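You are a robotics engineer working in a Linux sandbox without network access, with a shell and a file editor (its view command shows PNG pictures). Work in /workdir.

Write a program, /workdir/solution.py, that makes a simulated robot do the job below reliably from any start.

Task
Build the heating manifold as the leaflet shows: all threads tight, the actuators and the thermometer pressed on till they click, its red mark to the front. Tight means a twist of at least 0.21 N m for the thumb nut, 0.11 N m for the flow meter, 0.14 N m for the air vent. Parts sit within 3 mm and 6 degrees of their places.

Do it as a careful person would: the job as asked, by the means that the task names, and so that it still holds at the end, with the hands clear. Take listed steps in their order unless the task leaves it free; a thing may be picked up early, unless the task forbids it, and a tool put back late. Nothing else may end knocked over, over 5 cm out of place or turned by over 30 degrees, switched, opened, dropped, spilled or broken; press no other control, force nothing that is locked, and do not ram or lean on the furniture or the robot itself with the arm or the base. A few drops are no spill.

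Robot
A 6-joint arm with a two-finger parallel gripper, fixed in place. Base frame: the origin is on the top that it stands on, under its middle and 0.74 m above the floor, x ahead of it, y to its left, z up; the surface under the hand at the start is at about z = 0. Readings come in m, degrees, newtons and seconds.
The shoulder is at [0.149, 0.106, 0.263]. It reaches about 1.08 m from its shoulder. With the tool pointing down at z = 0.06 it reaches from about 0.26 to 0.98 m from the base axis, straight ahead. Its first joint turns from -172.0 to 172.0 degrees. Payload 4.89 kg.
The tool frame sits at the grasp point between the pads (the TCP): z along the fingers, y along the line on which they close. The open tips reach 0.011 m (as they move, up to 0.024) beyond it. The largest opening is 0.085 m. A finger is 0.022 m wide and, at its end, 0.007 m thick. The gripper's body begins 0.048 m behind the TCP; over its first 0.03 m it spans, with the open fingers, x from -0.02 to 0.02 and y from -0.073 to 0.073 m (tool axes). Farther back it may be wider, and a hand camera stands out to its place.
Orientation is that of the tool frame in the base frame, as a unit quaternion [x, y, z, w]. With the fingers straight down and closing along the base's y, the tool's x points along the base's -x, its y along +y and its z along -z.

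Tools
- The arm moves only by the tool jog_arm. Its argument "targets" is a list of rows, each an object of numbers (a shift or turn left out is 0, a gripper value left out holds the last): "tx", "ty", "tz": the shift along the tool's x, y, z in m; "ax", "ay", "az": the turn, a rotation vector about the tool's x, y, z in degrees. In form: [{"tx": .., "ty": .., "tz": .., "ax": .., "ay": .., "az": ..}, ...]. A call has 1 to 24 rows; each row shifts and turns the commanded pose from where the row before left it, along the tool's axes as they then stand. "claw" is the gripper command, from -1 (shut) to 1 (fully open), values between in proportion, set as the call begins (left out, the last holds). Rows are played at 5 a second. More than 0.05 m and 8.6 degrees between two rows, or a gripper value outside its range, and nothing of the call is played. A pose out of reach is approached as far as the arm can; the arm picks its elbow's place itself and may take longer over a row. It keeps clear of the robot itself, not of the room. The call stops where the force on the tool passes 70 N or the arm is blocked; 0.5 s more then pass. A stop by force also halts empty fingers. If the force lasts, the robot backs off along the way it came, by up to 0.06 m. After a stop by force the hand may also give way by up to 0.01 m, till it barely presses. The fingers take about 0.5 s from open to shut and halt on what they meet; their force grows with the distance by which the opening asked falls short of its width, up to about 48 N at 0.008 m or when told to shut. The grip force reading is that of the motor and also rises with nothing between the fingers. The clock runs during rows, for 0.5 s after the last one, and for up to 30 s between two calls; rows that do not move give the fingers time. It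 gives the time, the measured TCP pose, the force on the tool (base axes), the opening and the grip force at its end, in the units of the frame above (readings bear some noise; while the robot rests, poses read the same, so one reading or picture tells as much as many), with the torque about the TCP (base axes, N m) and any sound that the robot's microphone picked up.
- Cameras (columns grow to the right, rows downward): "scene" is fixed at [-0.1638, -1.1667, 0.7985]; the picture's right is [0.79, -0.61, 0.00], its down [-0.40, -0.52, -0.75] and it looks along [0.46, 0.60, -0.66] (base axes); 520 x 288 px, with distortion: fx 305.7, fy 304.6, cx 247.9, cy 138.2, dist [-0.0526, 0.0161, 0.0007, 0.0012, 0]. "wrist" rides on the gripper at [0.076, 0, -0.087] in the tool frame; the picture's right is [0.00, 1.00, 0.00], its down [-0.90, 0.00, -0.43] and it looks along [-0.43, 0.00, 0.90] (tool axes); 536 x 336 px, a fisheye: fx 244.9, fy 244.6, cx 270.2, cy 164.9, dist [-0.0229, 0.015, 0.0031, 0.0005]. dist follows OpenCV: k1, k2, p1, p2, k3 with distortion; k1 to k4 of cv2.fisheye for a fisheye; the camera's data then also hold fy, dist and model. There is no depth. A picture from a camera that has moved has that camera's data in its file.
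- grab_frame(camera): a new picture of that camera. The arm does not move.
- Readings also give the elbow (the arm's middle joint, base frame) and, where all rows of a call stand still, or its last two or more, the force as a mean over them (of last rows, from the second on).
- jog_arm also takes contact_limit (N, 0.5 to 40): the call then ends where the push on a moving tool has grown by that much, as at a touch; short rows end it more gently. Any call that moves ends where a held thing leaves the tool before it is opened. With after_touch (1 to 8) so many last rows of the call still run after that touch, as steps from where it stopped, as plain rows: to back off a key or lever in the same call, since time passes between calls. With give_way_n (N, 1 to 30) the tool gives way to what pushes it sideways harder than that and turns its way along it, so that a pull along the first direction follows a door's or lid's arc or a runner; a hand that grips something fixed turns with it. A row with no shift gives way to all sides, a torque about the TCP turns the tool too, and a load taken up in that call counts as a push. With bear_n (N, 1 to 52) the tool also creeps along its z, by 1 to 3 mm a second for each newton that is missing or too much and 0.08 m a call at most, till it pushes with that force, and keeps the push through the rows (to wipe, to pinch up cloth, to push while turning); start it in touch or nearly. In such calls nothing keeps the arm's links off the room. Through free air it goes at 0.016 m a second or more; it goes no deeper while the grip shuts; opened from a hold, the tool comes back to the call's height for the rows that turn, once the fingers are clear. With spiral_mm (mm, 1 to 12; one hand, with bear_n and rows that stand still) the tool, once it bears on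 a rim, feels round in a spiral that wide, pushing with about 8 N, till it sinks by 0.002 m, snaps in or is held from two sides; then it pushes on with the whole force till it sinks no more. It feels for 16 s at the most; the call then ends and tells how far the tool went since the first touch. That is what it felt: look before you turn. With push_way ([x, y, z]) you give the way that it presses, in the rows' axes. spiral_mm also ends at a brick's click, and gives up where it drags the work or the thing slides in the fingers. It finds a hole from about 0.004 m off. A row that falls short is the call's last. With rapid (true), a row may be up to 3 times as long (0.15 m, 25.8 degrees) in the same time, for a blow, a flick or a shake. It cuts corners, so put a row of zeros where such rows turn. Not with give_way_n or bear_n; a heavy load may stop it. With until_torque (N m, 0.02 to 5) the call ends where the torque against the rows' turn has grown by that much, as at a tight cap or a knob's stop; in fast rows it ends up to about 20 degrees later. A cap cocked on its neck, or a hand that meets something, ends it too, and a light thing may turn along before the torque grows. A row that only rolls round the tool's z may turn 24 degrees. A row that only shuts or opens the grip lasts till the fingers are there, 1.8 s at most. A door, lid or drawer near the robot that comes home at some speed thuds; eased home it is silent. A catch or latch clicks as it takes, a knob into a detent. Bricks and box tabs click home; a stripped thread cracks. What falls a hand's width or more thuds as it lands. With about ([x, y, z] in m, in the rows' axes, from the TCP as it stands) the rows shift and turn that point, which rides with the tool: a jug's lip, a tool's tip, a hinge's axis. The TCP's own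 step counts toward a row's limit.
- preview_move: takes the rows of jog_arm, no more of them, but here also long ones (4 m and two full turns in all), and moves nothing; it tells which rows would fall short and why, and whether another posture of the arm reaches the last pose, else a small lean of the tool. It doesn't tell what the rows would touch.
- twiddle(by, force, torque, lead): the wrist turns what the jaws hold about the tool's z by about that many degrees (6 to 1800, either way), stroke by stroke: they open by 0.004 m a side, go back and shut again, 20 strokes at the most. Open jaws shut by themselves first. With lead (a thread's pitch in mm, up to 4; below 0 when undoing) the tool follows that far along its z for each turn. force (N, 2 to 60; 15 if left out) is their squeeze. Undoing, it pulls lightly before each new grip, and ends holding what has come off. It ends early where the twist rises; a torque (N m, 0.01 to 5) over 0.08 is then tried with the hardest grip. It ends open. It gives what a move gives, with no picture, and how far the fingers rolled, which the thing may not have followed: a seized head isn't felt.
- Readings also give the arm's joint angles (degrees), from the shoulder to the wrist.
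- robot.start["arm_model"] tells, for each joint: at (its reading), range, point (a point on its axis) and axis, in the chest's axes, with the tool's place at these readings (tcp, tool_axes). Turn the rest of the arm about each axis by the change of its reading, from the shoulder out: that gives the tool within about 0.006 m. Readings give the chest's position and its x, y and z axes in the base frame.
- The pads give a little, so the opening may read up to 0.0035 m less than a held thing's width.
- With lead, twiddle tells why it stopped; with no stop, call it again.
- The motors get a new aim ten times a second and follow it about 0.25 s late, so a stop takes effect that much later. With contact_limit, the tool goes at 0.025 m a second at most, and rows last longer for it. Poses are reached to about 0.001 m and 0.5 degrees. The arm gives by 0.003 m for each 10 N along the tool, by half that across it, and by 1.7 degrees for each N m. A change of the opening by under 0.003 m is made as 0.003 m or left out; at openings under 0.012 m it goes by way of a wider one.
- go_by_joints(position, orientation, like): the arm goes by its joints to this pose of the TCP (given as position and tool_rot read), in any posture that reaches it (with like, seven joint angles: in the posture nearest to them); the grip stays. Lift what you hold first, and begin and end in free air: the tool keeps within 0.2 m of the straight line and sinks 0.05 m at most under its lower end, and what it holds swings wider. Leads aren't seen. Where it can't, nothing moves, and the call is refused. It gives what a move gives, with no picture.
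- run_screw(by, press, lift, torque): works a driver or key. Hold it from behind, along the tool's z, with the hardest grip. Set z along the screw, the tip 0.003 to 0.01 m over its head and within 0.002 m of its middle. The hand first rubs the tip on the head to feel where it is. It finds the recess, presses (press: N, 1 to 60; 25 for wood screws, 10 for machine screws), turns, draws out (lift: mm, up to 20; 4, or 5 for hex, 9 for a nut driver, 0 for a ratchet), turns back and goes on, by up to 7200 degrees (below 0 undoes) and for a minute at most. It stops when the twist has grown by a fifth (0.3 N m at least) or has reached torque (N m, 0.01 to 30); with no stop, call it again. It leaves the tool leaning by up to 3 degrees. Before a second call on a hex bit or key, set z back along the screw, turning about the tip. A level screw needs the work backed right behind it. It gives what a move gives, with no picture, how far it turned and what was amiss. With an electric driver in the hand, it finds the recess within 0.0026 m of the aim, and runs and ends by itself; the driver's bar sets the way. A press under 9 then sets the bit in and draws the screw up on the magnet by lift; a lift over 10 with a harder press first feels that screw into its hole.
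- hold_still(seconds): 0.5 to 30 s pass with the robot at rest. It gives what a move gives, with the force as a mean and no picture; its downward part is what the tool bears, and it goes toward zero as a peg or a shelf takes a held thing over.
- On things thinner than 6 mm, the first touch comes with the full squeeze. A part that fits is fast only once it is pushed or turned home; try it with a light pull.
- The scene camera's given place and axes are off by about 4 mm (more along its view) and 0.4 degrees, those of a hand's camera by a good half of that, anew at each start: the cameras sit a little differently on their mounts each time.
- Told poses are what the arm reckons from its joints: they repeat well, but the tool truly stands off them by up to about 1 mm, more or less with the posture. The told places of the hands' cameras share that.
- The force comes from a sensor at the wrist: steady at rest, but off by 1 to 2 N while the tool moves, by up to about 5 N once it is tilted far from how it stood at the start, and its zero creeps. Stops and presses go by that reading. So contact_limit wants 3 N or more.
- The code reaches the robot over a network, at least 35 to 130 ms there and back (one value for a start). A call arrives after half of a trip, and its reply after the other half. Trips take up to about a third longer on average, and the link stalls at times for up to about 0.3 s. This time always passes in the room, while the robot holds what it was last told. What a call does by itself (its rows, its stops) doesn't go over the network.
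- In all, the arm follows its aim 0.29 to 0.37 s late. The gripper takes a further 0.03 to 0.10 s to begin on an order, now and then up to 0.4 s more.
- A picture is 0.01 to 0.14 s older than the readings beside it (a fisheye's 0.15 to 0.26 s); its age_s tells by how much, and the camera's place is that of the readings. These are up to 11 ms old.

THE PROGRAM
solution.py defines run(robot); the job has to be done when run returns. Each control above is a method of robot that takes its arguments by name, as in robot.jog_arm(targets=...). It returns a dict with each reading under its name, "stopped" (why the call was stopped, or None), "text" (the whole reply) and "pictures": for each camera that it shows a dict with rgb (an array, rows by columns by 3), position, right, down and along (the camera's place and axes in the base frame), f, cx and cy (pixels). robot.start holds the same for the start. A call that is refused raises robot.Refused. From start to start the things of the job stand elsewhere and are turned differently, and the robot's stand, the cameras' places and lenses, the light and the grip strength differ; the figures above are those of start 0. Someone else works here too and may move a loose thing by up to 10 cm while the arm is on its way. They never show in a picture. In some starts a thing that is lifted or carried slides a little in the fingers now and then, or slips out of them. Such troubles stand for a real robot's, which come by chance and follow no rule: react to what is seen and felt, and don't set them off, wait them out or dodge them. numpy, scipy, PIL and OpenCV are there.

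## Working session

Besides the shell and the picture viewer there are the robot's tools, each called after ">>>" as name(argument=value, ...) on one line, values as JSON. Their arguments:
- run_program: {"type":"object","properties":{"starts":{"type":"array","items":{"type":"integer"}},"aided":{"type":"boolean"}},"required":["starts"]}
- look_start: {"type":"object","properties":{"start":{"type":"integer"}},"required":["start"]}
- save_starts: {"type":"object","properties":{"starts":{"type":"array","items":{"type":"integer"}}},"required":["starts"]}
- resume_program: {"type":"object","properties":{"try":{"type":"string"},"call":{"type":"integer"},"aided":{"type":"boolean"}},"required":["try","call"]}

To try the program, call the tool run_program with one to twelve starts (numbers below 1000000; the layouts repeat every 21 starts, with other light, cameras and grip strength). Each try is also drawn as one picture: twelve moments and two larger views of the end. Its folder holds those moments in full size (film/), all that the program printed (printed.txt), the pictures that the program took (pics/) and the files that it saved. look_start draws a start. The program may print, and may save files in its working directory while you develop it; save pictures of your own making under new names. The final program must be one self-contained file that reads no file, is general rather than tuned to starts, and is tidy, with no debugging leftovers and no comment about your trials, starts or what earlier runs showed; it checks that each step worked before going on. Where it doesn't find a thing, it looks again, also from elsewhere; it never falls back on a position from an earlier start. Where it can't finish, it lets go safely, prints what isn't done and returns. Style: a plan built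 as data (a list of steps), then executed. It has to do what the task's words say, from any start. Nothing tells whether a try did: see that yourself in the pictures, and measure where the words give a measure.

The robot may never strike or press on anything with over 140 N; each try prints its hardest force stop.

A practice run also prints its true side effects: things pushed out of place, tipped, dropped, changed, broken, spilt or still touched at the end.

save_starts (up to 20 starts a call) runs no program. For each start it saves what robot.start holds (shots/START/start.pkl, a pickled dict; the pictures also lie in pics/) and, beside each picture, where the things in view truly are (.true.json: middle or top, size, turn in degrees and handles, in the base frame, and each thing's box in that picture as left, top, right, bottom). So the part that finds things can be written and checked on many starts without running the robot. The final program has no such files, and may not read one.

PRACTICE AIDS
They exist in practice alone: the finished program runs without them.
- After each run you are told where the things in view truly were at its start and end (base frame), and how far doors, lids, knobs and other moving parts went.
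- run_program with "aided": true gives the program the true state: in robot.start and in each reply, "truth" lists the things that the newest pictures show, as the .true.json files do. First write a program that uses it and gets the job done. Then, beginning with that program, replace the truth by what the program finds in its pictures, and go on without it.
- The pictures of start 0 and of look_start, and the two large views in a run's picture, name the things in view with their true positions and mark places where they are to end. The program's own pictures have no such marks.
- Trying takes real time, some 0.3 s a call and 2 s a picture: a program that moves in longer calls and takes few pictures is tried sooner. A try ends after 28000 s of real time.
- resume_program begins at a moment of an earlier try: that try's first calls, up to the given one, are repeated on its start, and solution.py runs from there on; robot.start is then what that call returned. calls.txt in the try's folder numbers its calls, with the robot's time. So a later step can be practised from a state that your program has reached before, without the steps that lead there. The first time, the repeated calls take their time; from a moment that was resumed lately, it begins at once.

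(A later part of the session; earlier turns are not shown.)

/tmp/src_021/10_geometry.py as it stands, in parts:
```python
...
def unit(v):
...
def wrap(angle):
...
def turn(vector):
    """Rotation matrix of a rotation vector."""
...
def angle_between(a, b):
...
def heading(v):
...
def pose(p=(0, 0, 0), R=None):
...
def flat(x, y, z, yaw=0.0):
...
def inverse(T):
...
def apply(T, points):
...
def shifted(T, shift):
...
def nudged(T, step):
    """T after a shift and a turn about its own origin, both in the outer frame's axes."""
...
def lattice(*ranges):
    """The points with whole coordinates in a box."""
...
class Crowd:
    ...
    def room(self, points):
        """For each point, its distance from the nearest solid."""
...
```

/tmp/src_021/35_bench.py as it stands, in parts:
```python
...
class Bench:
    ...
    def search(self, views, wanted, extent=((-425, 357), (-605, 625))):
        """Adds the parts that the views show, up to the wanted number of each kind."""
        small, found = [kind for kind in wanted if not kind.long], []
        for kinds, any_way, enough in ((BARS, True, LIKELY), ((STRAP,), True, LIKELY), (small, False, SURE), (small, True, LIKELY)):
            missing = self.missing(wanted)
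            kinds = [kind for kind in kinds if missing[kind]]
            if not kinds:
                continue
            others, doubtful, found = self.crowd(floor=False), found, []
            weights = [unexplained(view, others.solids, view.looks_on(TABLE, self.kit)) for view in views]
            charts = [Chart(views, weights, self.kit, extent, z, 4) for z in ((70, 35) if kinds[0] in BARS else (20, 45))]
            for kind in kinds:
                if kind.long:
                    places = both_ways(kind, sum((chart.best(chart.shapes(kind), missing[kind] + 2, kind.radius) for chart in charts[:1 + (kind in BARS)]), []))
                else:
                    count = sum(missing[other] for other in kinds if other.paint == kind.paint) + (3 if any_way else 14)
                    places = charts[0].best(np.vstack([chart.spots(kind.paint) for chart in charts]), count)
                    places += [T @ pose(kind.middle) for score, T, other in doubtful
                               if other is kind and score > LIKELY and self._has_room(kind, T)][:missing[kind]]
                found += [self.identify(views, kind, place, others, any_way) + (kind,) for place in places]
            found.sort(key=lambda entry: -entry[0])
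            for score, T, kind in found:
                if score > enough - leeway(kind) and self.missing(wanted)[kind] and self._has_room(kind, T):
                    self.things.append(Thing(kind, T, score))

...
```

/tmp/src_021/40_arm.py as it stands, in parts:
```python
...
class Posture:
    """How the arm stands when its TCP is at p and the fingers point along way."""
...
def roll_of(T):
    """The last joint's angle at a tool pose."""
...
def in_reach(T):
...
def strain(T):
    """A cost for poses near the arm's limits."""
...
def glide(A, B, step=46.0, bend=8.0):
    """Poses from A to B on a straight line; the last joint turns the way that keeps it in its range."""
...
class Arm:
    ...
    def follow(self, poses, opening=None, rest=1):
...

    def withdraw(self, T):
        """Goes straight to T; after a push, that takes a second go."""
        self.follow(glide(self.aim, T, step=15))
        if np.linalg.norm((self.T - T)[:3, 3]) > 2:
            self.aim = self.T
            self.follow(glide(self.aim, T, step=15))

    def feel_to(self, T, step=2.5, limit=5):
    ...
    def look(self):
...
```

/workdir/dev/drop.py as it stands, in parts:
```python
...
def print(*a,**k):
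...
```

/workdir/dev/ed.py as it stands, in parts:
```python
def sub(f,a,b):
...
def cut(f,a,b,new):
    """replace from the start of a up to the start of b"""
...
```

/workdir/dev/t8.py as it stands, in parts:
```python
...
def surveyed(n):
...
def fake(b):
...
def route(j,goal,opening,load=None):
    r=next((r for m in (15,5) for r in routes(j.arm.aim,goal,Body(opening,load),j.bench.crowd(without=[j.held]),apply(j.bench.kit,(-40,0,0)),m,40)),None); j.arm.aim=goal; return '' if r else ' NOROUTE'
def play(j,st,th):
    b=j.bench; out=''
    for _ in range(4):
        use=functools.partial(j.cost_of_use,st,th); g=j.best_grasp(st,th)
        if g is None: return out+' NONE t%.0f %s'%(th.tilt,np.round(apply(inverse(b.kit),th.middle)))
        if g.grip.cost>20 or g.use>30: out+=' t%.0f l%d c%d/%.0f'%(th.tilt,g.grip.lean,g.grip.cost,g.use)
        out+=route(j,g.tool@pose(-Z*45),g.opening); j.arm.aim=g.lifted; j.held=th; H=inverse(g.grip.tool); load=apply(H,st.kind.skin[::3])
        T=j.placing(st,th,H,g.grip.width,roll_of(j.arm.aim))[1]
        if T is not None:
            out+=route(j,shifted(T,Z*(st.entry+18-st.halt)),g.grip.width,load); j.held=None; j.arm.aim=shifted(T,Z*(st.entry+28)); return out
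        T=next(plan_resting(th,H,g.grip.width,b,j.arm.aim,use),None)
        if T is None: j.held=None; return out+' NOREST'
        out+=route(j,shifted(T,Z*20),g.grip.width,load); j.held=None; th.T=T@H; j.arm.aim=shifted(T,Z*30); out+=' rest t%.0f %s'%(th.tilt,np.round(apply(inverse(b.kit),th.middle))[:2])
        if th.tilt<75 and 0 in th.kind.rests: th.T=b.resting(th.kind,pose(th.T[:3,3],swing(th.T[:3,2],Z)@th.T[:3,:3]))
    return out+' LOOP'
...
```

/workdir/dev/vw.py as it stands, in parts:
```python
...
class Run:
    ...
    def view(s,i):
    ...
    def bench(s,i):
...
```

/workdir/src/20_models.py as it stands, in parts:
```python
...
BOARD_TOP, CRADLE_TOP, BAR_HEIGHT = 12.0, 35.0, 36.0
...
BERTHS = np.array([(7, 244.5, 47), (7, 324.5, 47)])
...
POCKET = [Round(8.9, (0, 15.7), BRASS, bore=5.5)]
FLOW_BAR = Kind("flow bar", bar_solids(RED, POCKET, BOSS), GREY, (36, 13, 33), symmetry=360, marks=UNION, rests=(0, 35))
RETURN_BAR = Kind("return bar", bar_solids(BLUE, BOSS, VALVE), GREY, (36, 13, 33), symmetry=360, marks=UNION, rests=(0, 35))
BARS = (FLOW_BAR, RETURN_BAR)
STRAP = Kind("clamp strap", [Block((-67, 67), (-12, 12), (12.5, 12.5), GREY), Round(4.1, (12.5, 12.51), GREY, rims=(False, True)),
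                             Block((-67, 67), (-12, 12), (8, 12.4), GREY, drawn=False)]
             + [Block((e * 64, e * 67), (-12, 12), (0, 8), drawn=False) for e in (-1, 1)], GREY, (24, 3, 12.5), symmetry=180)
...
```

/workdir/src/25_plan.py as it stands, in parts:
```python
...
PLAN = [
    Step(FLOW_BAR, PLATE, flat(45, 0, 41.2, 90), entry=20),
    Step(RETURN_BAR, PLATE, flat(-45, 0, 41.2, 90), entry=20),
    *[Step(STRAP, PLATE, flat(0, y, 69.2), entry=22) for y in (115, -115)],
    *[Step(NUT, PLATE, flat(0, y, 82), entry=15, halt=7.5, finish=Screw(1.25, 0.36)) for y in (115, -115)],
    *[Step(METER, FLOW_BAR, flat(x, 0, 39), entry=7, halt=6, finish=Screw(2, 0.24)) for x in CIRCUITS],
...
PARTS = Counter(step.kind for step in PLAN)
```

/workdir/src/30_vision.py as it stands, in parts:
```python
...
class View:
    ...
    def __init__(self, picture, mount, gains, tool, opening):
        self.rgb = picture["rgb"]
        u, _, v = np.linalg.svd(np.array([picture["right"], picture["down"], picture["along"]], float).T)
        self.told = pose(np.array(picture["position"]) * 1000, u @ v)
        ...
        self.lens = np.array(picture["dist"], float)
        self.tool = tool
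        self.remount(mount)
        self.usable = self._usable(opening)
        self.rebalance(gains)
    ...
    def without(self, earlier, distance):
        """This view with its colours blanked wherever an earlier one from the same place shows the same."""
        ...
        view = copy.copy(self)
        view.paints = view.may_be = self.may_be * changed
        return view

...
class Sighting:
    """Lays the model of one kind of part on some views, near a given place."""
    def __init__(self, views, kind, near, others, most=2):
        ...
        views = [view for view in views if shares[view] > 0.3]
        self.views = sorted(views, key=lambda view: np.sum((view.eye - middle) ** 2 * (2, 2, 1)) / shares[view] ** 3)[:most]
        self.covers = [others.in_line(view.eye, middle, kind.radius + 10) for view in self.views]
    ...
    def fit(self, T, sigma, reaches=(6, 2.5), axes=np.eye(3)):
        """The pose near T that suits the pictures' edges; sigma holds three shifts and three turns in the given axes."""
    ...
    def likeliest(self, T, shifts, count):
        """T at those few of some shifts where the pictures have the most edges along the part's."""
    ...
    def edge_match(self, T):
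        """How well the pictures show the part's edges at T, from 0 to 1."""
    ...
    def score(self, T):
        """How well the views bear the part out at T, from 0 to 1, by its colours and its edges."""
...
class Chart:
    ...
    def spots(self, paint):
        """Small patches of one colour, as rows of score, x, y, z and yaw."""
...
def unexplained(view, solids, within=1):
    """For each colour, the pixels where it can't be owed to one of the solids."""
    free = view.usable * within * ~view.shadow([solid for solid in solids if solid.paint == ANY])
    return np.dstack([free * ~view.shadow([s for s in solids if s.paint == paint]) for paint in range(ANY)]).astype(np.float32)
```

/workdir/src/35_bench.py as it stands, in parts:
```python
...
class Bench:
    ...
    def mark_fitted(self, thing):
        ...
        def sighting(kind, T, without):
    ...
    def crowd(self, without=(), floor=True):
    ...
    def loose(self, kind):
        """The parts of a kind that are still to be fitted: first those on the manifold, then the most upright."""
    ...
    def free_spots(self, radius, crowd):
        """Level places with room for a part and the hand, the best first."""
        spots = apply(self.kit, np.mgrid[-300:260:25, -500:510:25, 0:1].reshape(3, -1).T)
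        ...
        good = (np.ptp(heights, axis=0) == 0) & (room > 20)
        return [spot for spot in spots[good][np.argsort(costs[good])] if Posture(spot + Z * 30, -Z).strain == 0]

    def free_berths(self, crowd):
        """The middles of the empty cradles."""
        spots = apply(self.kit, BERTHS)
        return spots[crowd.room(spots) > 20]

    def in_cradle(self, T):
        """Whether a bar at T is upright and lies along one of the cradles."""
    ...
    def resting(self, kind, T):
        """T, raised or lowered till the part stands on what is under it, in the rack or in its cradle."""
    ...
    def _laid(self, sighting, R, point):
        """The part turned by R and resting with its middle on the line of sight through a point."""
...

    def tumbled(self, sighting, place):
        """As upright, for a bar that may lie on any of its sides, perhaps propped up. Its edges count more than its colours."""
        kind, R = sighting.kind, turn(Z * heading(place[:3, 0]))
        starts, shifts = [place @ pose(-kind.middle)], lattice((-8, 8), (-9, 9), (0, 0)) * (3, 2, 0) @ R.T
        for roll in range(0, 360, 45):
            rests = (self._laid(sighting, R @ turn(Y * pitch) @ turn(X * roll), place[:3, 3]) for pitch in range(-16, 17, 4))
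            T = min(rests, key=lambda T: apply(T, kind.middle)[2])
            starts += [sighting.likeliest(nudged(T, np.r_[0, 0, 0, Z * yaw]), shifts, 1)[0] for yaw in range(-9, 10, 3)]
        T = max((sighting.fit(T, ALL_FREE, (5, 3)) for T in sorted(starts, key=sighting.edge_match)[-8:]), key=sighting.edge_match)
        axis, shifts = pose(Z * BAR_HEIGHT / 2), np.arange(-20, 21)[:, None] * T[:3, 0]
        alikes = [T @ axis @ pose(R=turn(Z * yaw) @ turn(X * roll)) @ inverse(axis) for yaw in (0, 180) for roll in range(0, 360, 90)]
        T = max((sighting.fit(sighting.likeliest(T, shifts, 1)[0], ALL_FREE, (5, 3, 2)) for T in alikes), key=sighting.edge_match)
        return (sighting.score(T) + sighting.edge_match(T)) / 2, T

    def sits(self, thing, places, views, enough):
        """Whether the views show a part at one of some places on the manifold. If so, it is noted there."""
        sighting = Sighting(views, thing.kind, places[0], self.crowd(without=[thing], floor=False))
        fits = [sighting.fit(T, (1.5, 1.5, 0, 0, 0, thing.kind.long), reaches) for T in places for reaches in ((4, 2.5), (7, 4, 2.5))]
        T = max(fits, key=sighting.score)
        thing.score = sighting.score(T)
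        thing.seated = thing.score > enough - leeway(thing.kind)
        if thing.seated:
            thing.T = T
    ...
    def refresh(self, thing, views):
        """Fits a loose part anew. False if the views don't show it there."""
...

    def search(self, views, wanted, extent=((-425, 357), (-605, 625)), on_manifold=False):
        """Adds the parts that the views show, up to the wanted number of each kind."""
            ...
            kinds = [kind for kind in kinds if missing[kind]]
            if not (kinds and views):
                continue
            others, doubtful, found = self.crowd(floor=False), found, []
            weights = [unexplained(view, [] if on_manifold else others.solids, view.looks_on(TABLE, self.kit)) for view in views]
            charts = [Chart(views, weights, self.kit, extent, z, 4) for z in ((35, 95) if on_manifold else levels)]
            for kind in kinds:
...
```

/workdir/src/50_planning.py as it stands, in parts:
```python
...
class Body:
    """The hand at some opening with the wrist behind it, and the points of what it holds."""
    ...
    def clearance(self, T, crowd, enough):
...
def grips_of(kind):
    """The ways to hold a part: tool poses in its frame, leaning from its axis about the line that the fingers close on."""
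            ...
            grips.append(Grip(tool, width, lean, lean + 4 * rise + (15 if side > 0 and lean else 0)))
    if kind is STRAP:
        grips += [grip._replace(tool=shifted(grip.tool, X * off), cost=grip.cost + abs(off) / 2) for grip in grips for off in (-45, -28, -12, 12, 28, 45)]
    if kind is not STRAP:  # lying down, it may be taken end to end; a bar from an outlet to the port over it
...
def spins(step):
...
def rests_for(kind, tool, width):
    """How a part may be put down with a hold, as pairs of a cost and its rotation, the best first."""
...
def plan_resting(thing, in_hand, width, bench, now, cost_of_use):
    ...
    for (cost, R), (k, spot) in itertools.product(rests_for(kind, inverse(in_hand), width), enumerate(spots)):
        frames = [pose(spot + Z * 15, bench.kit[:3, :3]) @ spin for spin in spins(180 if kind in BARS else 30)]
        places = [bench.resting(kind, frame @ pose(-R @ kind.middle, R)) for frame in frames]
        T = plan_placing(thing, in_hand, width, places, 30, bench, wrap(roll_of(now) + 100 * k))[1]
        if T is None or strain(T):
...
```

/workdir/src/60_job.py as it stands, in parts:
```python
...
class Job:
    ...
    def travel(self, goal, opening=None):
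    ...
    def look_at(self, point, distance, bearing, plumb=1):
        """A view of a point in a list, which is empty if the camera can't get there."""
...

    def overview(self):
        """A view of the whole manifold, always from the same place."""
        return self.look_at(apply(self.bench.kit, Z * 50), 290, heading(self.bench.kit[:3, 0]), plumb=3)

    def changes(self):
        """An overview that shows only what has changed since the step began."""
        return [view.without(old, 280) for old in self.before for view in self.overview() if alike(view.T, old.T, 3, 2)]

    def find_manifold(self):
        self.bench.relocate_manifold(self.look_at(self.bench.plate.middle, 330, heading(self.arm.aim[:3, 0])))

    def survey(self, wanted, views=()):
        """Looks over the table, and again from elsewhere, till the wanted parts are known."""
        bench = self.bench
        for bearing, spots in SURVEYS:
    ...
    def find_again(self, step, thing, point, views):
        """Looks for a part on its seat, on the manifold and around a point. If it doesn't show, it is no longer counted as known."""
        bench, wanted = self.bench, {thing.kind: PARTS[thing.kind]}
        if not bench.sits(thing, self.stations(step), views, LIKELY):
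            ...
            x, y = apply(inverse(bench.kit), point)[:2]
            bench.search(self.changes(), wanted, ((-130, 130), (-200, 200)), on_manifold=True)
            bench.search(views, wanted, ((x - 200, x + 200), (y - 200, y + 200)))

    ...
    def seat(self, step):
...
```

View /workdir/v/s0.png

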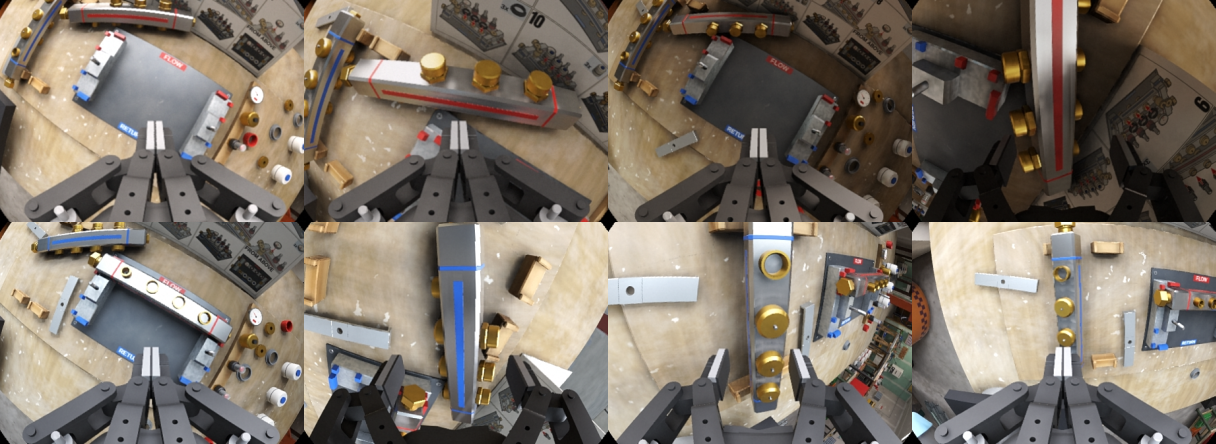

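```bash
cd /workdir/dev; export OMP_NUM_THREADS=1 OPENBLAS_NUM_THREADS=1; cat > e.py <<'E'
from ed import *
cut('60_job.py','''    def overview(self):''','''    def find_manifold''','''    def overview(self):
        return self.look_at(self.bench.plate.middle, 290, heading(self.bench.kit[:3, 0]), plumb=3)

    def changes(self):
        """The overview of this step taken again, showing only what has changed since."""
        for old in self.before:
            with contextlib.suppress(NoWay):
                self.travel(old.tool, 0)
                self.arm.steer(old.tool)
                return [self.arm.look().without(old, 280)]
        return []

''')
sub('40_arm.py','''    def withdraw(self, T):
        """Goes straight to T; after a push, that takes a second go."""
        self.follow(glide(self.aim, T, step=15))
        if np.linalg.norm((self.T - T)[:3, 3]) > 2:
            self.aim = self.T
            self.follow(glide(self.aim, T, step=15))
''','''    def steer(self, T):
        """Goes to T from where the tool really stands."""
        self.aim = self.T
        self.follow(glide(self.aim, T, step=15))

    def withdraw(self, T):
        """Goes straight to T; after a push, that takes a second go."""
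        self.follow(glide(self.aim, T, step=15))
        if np.linalg.norm((self.T - T)[:3, 3]) > 2:
            self.steer(T)
''')
sub('35_bench.py','for roll in range(0, 360, 45):','for roll in range(0, 360, 30):')
sub('35_bench.py','for yaw in (0, 180) for roll in range(0, 360, 90)]','for yaw in (0, 180) for roll in range(0, 360, 30)]')
E
python e.py; cat > t14.py <<'E'
# fallen bars: search and refresh against the truth
from vw import *
from multiprocessing import Pool
def err(R,i,th):
    t=[t for j in (i,i-1,i+1) for t in R.recs[min(j,len(R.recs)-1)]['truth'] if t['name']==th.kind.name][0]
    d=np.array(t['centre'])*1000-apply(th.T,(10,0,16.9)); return '%.2f d%.0f t%.0f/%.0f h%.0f'%(th.score,np.linalg.norm(d),th.tilt,t['tilt'],wrap(heading(th.T[:3,0])-t['yaw']))
CASES=[('018_start1',0,(12,13),None,[(14,15,16,17,18)]),('022_start1',0,(13,14),(11,15),[(16,),(16,17),(18,),(35,)]),('022_start3',0,(13,14),(11,15),[(16,),(16,17)]),('022_start9',0,(13,14),(11,15),[(27,),(27,28),(29,30),(32,)]),
 ('022_start16',1,(17,18),(15,19),[(20,),(21,22),(20,23)]),('022_start8',1,(17,18),(15,19),[(20,)]),('022_start10',1,(17,18),(15,19),[(20,),(20,21)]),('022_start11',1,(17,18),(15,19),[(20,)]),('022_start15',1,(17,18),(15,19),[(20,)])]
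def one(c):
    n,k,around,ch,close=c; R=Run(n); kind=BARS[k]; out=n[4:]; last=None; t0=time.process_time()
    for tag in ('ch','ar'):
        if tag=='ch' and not ch: continue
        b=R.bench(around[0]); b.things=[t for t in b.things if t.kind is not kind]
        if tag=='ch': b.search([R.view(ch[1]).without(R.view(ch[0]),280)],{kind:1},((-130,130),(-200,200)),True)
        else: b.search([R.view(i) for i in around],{kind:1},((-200,200),(-150,350)))
        th=b.loose(kind); out+=' | %s %s'%(tag,err(R,around[1],th[0]) if th else '-'); last=last or th and (b,th[0])
    if last:
        b,th=last
        for idx in close: ok=b.refresh(th,[R.view(i) for i in idx]); out+=' | r%s %s'%('' if ok else '!',err(R,idx[-1],th))
    return out+' %.0fs'%(time.process_time()-t0)
if __name__=='__main__':
    cv2.setNumThreads(1)
    with Pool(2) as p:
        for x in p.imap(one,[c for c in CASES if not sys.argv[1:] or c[0] in sys.argv]): print(x,flush=True)
E
python t14.py; cat > a.py <<'E'
from vw import *
R=Run('022_start3'); b=R.bench(18); th=b.loose(FLOW_BAR)[0]; crowd=b.crowd(without=[th])
for g in grips_of(FLOW_BAR):
  if g.lean==90 and g.cost==121 and g.tool[0,3]>0:
    for cost,Rr in rests_for(FLOW_BAR,g.tool,g.width):
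        for spot in b.free_berths(b.crowd(without=[th],floor=False)):
            for spin in spins(180):
                P=b.resting(FLOW_BAR,pose(spot+Z*15,b.kit[:3,:3])@spin@pose(-Rr@FLOW_BAR.middle,Rr)); T=P@g.tool
                print(np.round(apply(inverse(b.kit),T[:3,3])),np.round(T[:3,2],2),np.round(T[:3,0],1),in_reach(T),round(roll_of(T)),round(strain(T)),[round(Body(g.width+8).clearance(shifted(T,Z*h),crowd,6),1) for h in (0,15,30)])
E
python a.py
```

```text
start1 | ar 0.54 d2 t89/90 h180 | r 0.58 d2 t89/90 h180 51s
start1 | ch - | ar - 51s
start3 | ch 0.62 d21 t93/91 h176 | ar 0.57 d2 t91/91 h180 | r 0.72 d2 t91/91 h180 | r 0.65 d2 t91/91 h180 79s
start9 | ch - | ar 0.51 d49 t115/117 h-179 | r 0.61 d49 t116/117 h-180 | r! 0.46 d49 t116/116 h179 | r 0.61 d4 t115/116 h179 | r 0.66 d3 t116/116 h180 82s
start16 | ch 0.64 d12 t82/113 h178 | ar 0.64 d20 t119/113 h0 | r! 0.39 d12 t82/113 h178 | r 0.65 d2 t116/113 h-179 | r 0.62 d3 t114/113 h-180 72s
start8 | ch - | ar 0.49 d7 t0/0 h-178 | r 0.49 d7 t0/0 h-180 1s
start10 | ch 0.63 d5 t20/21 h180 | ar - | r 0.66 d2 t21/21 h180 | r 0.68 d1 t21/21 h180 67s
start11 | ch - | ar 0.65 d3 t5/4 h179 | r 0.65 d3 t4/4 h179 64s
start15 | ch - | ar 0.61 d3 t0/2 h-180 | r 0.59 d3 t0/2 h-179 1s
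[ 32. 226.  64.] [-0.    0.82 -0.57] [1. 0. 0.] True 100 0 [np.float64(-7.2), np.float64(1.4), 6]
[-18. 263.  64.] [ 0.   -0.82 -0.57] [-1. -0.  0.] True -62 0 [np.float64(-31.4), np.float64(-16.4), np.float64(-14.9)]
[ 32. 226.  64.] [-0.    0.82 -0.57] [-1. -0.  0.] True -80 0 [np.float64(-7.2), np.float64(1.4), 6]
[-18. 263.  64.] [ 0.   -0.82 -0.57] [1. 0. 0.] True 118 0 [np.float64(-31.4), np.float64(-16.4), np.float64(-14.9)]
```

```bash
cd /workdir/dev; export OMP_NUM_THREADS=1 OPENBLAS_NUM_THREADS=1; cat > a.py <<'E'
from vw import *
R=Run('022_start3'); b=R.bench(18); th=b.loose(FLOW_BAR)[0]; crowd=b.crowd(without=[th])
FLOW_BAR.rests=(0,30,35,40,43)
for g in grips_of(FLOW_BAR):
  if g.lean==90 and g.cost==121 and g.tool[1,1]==0 and g.tool[2,1]>0:
    for cost,Rr in rests_for(FLOW_BAR,g.tool,g.width):
        for spot in b.free_berths(b.crowd(without=[th],floor=False)):
            for spin in spins(180):
                P=b.resting(FLOW_BAR,pose(spot+Z*15,b.kit[:3,:3])@spin@pose(-Rr@FLOW_BAR.middle,Rr)); T=P@g.tool; B=Body(g.width+8)
                if T[1,2]>0: print(round(angle_between(Rr[:,2],Z)),np.round(apply(inverse(b.kit),T[:3,3])),[round(float(crowd.clearance(p,99)),1) for p in (apply(T,B.fingers),apply(T,B.rest),Posture(T[:3,3],T[:3,2]).links)],np.round(apply(inverse(b.kit),Posture(T[:3,3],T[:3,2]).links[[0,2,4]])).tolist())
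E
python a.py
```

```text
30 [-18. 226.  62.] [3.9, -7.7, 99.0] [[-18.0, 17.0, 183.0], [-28.0, 66.0, 269.0], [-159.0, 39.0, 269.0]]
35 [-18. 226.  64.] [6.2, -5.2, 99.0] [[-18.0, 28.0, 203.0], [-30.0, 85.0, 284.0], [-161.0, 57.0, 284.0]]
40 [-18. 226.  65.] [3.6, -0.5, 99.0] [[-18.0, 41.0, 220.0], [-32.0, 104.0, 296.0], [-163.0, 76.0, 296.0]]
43 [-18. 226.  65.] [2.4, -1.0, 99.0] [[-18.0, 49.0, 230.0], [-33.0, 116.0, 303.0], [-164.0, 88.0, 303.0]]
30 [ 32. 226.  62.] [3.9, -7.7, 99.0] [[32.0, 17.0, 183.0], [17.0, 66.0, 268.0], [-111.0, 28.0, 268.0]]
35 [ 32. 226.  64.] [6.2, -5.2, 99.0] [[32.0, 28.0, 203.0], [15.0, 84.0, 283.0], [-113.0, 45.0, 283.0]]
40 [ 32. 226.  65.] [3.6, -1.7, 99.0] [[32.0, 41.0, 220.0], [12.0, 104.0, 295.0], [-116.0, 64.0, 295.0]]
43 [ 32. 226.  65.] [2.4, 1.7, 99.0] [[32.0, 49.0, 230.0], [11.0, 116.0, 302.0], [-117.0, 75.0, 302.0]]
```

```bash
cd /workdir/dev; export OMP_NUM_THREADS=1 OPENBLAS_NUM_THREADS=1; cat > e.py <<'E'
from ed import *
cut('35_bench.py','''    def tumbled(self''','''    def sits(self''','''    def tumbled(self, sighting, place):
        """As upright, for a bar that may lie on any of its sides, perhaps propped up. Its edges count more than its colours.

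        The nearest view gives the line that it lies on, the others its height; then it is tried all ways round on that line."""
        kind, R, point = sighting.kind, turn(Z * heading(place[:3, 0])), place[:3, 3]
        nearest, axis = Sighting(sighting.views, kind, place, sighting.others, most=1), pose(Z * BAR_HEIGHT / 2)
        starts, beside = [place @ pose(-kind.middle)], lattice((-2, 2), (-16, 16), (0, 0)) * (20, 1.5, 0) @ R.T
        for roll in range(0, 180, 30):
            rests = (self._laid(sighting, R @ turn(Y * pitch) @ turn(X * roll), point) for pitch in range(-16, 17, 4))
            T = min(rests, key=lambda T: apply(T, kind.middle)[2])
            starts += [nearest.likeliest(nudged(T, np.r_[0, 0, 0, Z * yaw]), beside, 1)[0] for yaw in range(-12, 13, 2)]

        def slid(T, depth):
            shifts = lattice((-20, 20), (-depth, depth))[:, None] @ np.array([3 * T[:3, 0], 4 * unit(point - nearest.views[0].eye)])
            return sighting.fit(sighting.likeliest(T, shifts[:, 0], 1)[0], (3, 3, 3, 6, 6, 6), (6, 4, 2))

        T = max((slid(T, 9 * (len(sighting.views) > 1)) for T in sorted(starts, key=nearest.edge_match)[-6:]), key=sighting.edge_match)
        alikes = (T @ axis @ pose(R=turn(Z * yaw) @ turn(X * roll)) @ inverse(axis) for yaw in (0, 180) for roll in range(0, 360, 30))
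        T = max((slid(T, 0) for T in alikes), key=sighting.edge_match)
        return (sighting.score(T) + sighting.edge_match(T)) / 2, T

''')
cut('35_bench.py','''    def free_berths(''','''    def in_cradle''','''    def free_berths(self, crowd):
        """Frames over the empty cradles and the plate's empty slots, with x along them."""
        frames = [self.kit @ pose(berth + Z * 15) for berth in BERTHS] + [self.plate.T @ flat(x, 0, 70, 90) for x in (45, -45)]
        return [frame for frame in frames if crowd.room(frame[None, :3, 3]) > 20]

''')
sub('35_bench.py','''"""Level places with room for a part and the hand, the best first."""''','''"""Frames over level places with room for a part and the hand, the best first."""''')
sub('35_bench.py','return [spot for spot in spots[good]','return [pose(spot + Z * 15) for spot in spots[good]')
cut('50_planning.py','''        frames = [pose(spot + Z * 15''','''        T = plan_placing''','''        nearby = [[spot @ spin @ pose(Y * off - R @ kind.middle, R) for off in (0, -5, 5, -10, 10)] for spin in spins(180 if kind in BARS else 30)]
        places = [min((bench.resting(kind, T) for T in some), key=lambda T: round(T[2, 3])) for some in nearby]
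''')
sub('50_planning.py','''    if kind is STRAP:
''','''    if kind in BARS:
        upside_down = pose(Z * BAR_HEIGHT, turn(X * 180))
        grips += [grip._replace(tool=upside_down @ grip.tool, cost=grip.cost + 150) for grip in grips]
    if kind is STRAP:
''')
s=open('/workdir/src/20_models.py').read().replace('rests=(0, 35))','rests=(0, 35, 122))'); open('/workdir/src/20_models.py','w').write(s)
E
python e.py; python t14.py
```

```text
start1 | ar 0.54 d2 t89/90 h180 | r 0.58 d2 t89/90 h180 31s
start1 | ch - | ar 0.60 d1 t146/145 h-179 | r 0.66 d2 t146/145 h-180 | r 0.53 d2 t145/145 h-180 | r 0.68 d1 t145/145 h-180 | r 0.63 d18 t145/145 h0 44s
start3 | ch 0.68 d4 t90/91 h180 | ar 0.57 d2 t91/91 h180 | r 0.72 d2 t91/91 h180 | r 0.65 d2 t91/91 h180 52s
start9 | ch - | ar 0.62 d3 t116/117 h-179 | r 0.64 d1 t116/117 h-180 | r! 0.53 d1 t116/116 h179 | r 0.62 d2 t115/116 h179 | r 0.65 d5 t116/116 h180 54s
start16 | ch 0.59 d17 t150/113 h0 | ar 0.64 d20 t119/113 h1 | r! 0.54 d17 t150/113 h0 | r 0.67 d2 t116/113 h-180 | r 0.62 d3 t114/113 h-180 53s
start8 | ch - | ar 0.49 d7 t0/0 h-178 | r 0.49 d7 t0/0 h-180 1s
start10 | ch 0.69 d2 t160/21 h180 | ar - | r 0.66 d2 t21/21 h180 | r 0.68 d1 t21/21 h180 50s
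start11 | ch 0.56 d26 t146/4 h-2 | ar 0.65 d3 t5/4 h179 | r 0.62 d3 t5/4 h180 49s
start15 | ch - | ar 0.61 d3 t0/2 h-180 | r 0.59 d3 t0/2 h-179 1s
```

```bash
cd /workdir/dev; export OMP_NUM_THREADS=1 OPENBLAS_NUM_THREADS=1; cat > e.py <<'E'
from ed import *
sub('35_bench.py','''        T = max((slid(T, 0) for T in alikes), key=sighting.edge_match)
        return (sighting.score(T) + sighting.edge_match(T)) / 2, T
''','''        return max((((sighting.score(T) + sighting.edge_match(T)) / 2, T) for T in (slid(T, 0) for T in alikes)), key=lambda pair: pair[0])
''')
# a view of changes goes with the others
sub('30_vision.py','''        self.tool = tool
''','''        self.tool, self.of_changes = tool, False
''')
sub('30_vision.py','''        view.paints = view.may_be = self.may_be * changed
''','''        view.of_changes, view.paints, view.may_be = True, self.may_be * changed, self.may_be * changed
''')
sub('30_vision.py','''    free = view.usable * within *''','''    solids = [] if view.of_changes else solids
    free = view.usable * within *''')
sub('30_vision.py','''key=lambda view: np.sum((view.eye - middle) ** 2 * (2, 2, 1)) / shares[view] ** 3)[:most]''','''key=lambda view: np.sum((view.eye - middle) ** 2 * (2, 2, 1)) / shares[view] ** 3 / (1 + view.of_changes))[:most]''')
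sub('35_bench.py',', on_manifold=False):','):')
sub('35_bench.py','unexplained(view, [] if on_manifold else others.solids,','unexplained(view, others.solids,')
sub('35_bench.py','for z in ((35, 95) if on_manifold else levels)]','for z in levels + (95,) * any(view.of_changes for view in views)]')
sub('35_bench.py','if not (kinds and views):','if not kinds or not views:')
sub('60_job.py','''            bench.search(self.changes(), wanted, ((-130, 130), (-200, 200)), on_manifold=True)
            bench.search(views, wanted, ((x - 200''','''            bench.search(self.changes() + views, {thing.kind: PARTS[thing.kind]}, ((x - 200''')
sub('60_job.py','bench, wanted = self.bench, {thing.kind: PARTS[thing.kind]}','bench = self.bench')
sub('/workdir/dev/t14.py',"b.search([R.view(ch[1]).without(R.view(ch[0]),280)],{kind:1},((-130,130),(-200,200)),True)","b.search([R.view(ch[1]).without(R.view(ch[0]),280)]+[R.view(i) for i in around],{kind:1},((-200,200),(-150,350)))")
E
python e.py; python t14.py
```

```text
start1 | ar 0.54 d2 t89/90 h180 | r 0.58 d2 t89/90 h180 34s
start1 | ch 0.65 d2 t146/145 h180 | ar 0.60 d1 t146/145 h-179 | r 0.65 d2 t146/145 h-180 | r 0.53 d2 t145/145 h-180 | r 0.68 d1 t145/145 h-180 | r 0.65 d2 t145/145 h-180 70s
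start3 | ch 0.60 d2 t91/91 h180 | ar 0.57 d2 t91/91 h180 | r 0.72 d2 t91/91 h180 | r 0.65 d2 t91/91 h180 78s
start9 | ch 0.59 d4 t116/117 h-180 | ar 0.62 d3 t116/117 h-179 | r 0.65 d1 t116/117 h-180 | r 0.55 d4 t116/116 h179 | r 0.62 d2 t115/116 h179 | r 0.65 d5 t116/116 h180 78s
start16 | ch 0.66 d2 t118/113 h-180 | ar 0.67 d2 t119/113 h-179 | r 0.64 d3 t115/113 h-180 | r 0.67 d2 t116/113 h-180 | r 0.62 d3 t114/113 h-180 81s
start8 | ch 0.49 d7 t0/0 h-178 | ar 0.49 d7 t0/0 h-178 | r 0.49 d7 t0/0 h-180 2s
start10 | ch 0.68 d2 t21/21 h180 | ar - | r 0.66 d2 t21/21 h180 | r 0.68 d1 t21/21 h180 78s
start11 | ch 0.70 d4 t5/4 h180 | ar 0.65 d3 t5/4 h179 | r 0.64 d3 t4/4 h179 84s
start15 | ch 0.62 d4 t0/2 h-178 | ar 0.61 d3 t0/2 h-180 | r 0.59 d3 t0/2 h-179 2s
```

```bash
cd /workdir/dev; export OMP_NUM_THREADS=1 OPENBLAS_NUM_THREADS=1; sed -i 's/apply(j.bench.kit,(-40,0,0)),m,40)/apply(j.bench.kit,(-40,0,0)),m,70,40)/; s/if th.tilt<75 and 0 in th.kind.rests:/if th.tilt<75 and 0 in th.kind.rests and th.kind not in BARS:/' t8.py; cat > a.py <<'E'
from vw import *
from t8 import fake,play,surveyed
for n,k,i in (('022_start1',0,17),('022_start3',0,17),('022_start16',1,29),('022_start10',1,21)):
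    R=Run(n); b=R.bench(i); th=b.loose(BARS[k])[0]; print(n,play(fake(b),PLAN[k],th))
rng=np.random.default_rng(0)
for it in range(16):
    k=it%2; b=surveyed([0,1,2,9][it//2%4]); j=fake(b)
    if k: th=b.loose(FLOW_BAR)[0]; th.T=j.seat(PLAN[0]); b.mark_fitted(th)
    th=b.loose(BARS[k])[0]; c=b.crowd(without=[th],floor=False); roll=rng.choice([60,90,90,116,145,180])*rng.choice([-1,1])
    while True:
        p=np.r_[rng.uniform(-80,130),rng.uniform(0,260),90]; yaw=rng.uniform(0,180); Rs=[turn(Z*yaw)@turn(Y*q)@turn(X*roll) for q in range(-16,17,2)]
        T=min((b.resting(th.kind,b.kit@pose(p-R@th.kind.middle,R)) for R in Rs),key=lambda T:apply(T,th.kind.middle)[2])
        if c.clearance(apply(T,th.kind.skin),1)>-1 and apply(T,th.kind.middle)[2]<85: break
    th.T=T; t0=time.time(); print(k,roll,np.round(apply(inverse(b.kit),th.middle)),round(yaw),play(j,PLAN[k],th),'%.0fs'%(time.time()-t0))
E
python a.py
```

```text
022_start1  t146 l30 c195/190 NOREST
022_start3  t91 l90 c121/112 rest t35 [55.  0.]
022_start16  t116 l90 c121/112 rest t35 [  7. 245.]
022_start10  t21 l30 c57/0
0 180 [-23.  11.  40.] 3  t178 l0 c150/199 NOREST 2s
1 90 [ 34. 243.  59.] 147  t90 l90 c121/112 rest t35 [  7. 324.] 0s
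0 -145 [ 72. 137.  69.] 56  t145 l0 c150/199 NOREST 2s
1 -90 [107. 243.  77.] 64  t90 l90 c121/112 rest t35 [  7. 244.] 0s
0 145 [-12. 155.  76.] 61  NONE t143 [-12. 155.  76.] 0s
1 -145 [107.  59.  67.] 112  t142 l6 c156/198 NOREST 1s
0 -60 [-17. 175.  79.] 36  t60 l90 c127/112 rest t35 [-55.   0.] 0s
1 145 [129. 247.  72.] 83  t145 l0 c150/199 NOREST 2s
0 180 [ 24. 138.  71.] 141  NONE t172 [ 24. 138.  71.] 0s
1 -60 [-56. 190.  80.] 167  t60 l90 c121/112 rest t35 [  7. 244.] 0s
0 145 [-77. 225.  60.] 177  t143 l0 c150/199 NOREST 2s
1 145 [-71. 190.  74.] 111  t145 l90 c121/112 rest t35 [  7. 324.] 0s
0 -116 [71.  4. 68.] 136  t115 l90 c121/112 rest t35 [-55.   0.] 0s
1 60 [-66.  90.  75.] 77  NONE t61 [-66.  90.  75.] 0s
0 180 [38. 67. 54.] 44  t168 l0 c150/199 NOREST 2s
1 90 [  7. 216.  65.] 2  t90 l90 c121/112 rest t35 [  7. 244.] 0s
```

```bash
cd /workdir; ls; ls dev src; wc -l src/*.py; cat dev/mk.sh; cat dev/drop.py
```

```text
__pycache__
dev
pics
runs
shots
solution.py
src
start0
v
dev:
a.py
a1.py
ba.py
base.py
cal.pkl
cal.py
cam.py
cams004.pkl
data.py
dbg.py
drop.py
e.py
e1.py
e2.py
e3.py
e4.py
e5.py
e6.py
e7.py
e8.py
ed.py
f1.py
fit1.py
fit2.py
fit3.py
leaf.py
lg.sh
lib.py
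meas.py
mk.sh
prev.py
sets.py
sheet.py
show.py
st.sh
sv.py
t1.py
t10.py
t11.py
t12.py
t13.py
t14.py
t2.py
t3.py
t4.py
t5.py
t6.py
t7.py
t8.py
t9.py
vw.py
x_spiral.py

src:
00_head.py
10_geometry.py
20_models.py
25_plan.py
30_vision.py
35_bench.py
40_arm.py
50_planning.py
60_job.py
   12 src/00_head.py
  242 src/10_geometry.py
  114 src/20_models.py
   23 src/25_plan.py
  373 src/30_vision.py
  283 src/35_bench.py
  215 src/40_arm.py
  193 src/50_planning.py
  407 src/60_job.py
 1862 total
#!/bin/sh
cd /workdir; for f in src/*.py "$@"; do cat $f; printf '\n\n'; done > solution.py
# practice only: lets parts go while they are carried
DROP=dict(p=1,steps=(0,1),last=1,over=False,most=1,fails=1,seed=0)
_D={'rng':None,'done':set(),'count':0}
_follow=Arm.follow
def _f(self,poses,opening=None,rest=1):
    j=_S['job']; names=[f.name for f in traceback.extract_stack()]
    if j and j.held and names[-3:-1]==['insert','travel'] and len(poses)>8 and _S['step'] in _D['steps'] and _S['step'] not in _D['done']:
        _D['done'].add(_S['step'])
        ks=[k for k in range(1,len(poses)-2) if not DROP['over'] or (np.abs(_kit(poses[k][:3,3])[:2])<(75,135)).all() and np.linalg.norm((poses[k]-poses[-1])[:2,3])>15]
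        if ks and _D['rng'].random()<DROP['p']:
            k=int(_D['rng'].choice(ks)); self.jog(poses[:k])
            try: self.jog(poses[k:k+2],j.width+14)
            except Setback: pass
            log('DROPPED',j.held.kind.name,k,len(poses),_r(_kit(self.T[:3,3]),0)); _D['n']=_S['step']
            self.claw(j.width-j.held.kind.squeeze); raise Setback('dropped')
    return _follow(self,poses,opening,rest)
Arm.follow=_f
ATTEMPTS=7
def _run(robot):
    _D['rng']=np.random.default_rng(int(robot.start['pictures']['wrist']['rgb'].sum())+DROP['seed'])
    _D['steps']=_D['rng'].permutation(DROP['steps'])[:DROP['most']].tolist()
    job=Job(robot); job.survey(PARTS,job.find_kit()); failed=set(); out=[]
    job.arm.deadline=3000
    try:
      for k,step in enumerate(PLAN[:min(DROP['last'],max(_D['steps']))+1]):
        if {4:2,5:3,9:6,10:7,11:8,17:14,18:15,19:16}.get(k) in failed or failed&{0,1} or len(failed)>=DROP['fails']: continue
        try: job.do(step); ok=True
        except (Setback,robot.Refused) as e:
            ok=False; failed.add(k); log('FAILED',k,e); job.stand_clear(step)
        if _D.get('n')==k or not ok: out.append('%d%s%s'%(k,'d'*(_D.get('n')==k),'+' if ok else '-FAIL'))
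    except OutOfTime: out.append('time')
    job.stand_clear(None); _print(' '.join(out))
_p2=print
def print(*a,**k):
    if 'file' in k: return _print(*a,**k)
    _print('SAYS',*a,file=_LOG,flush=True)
```

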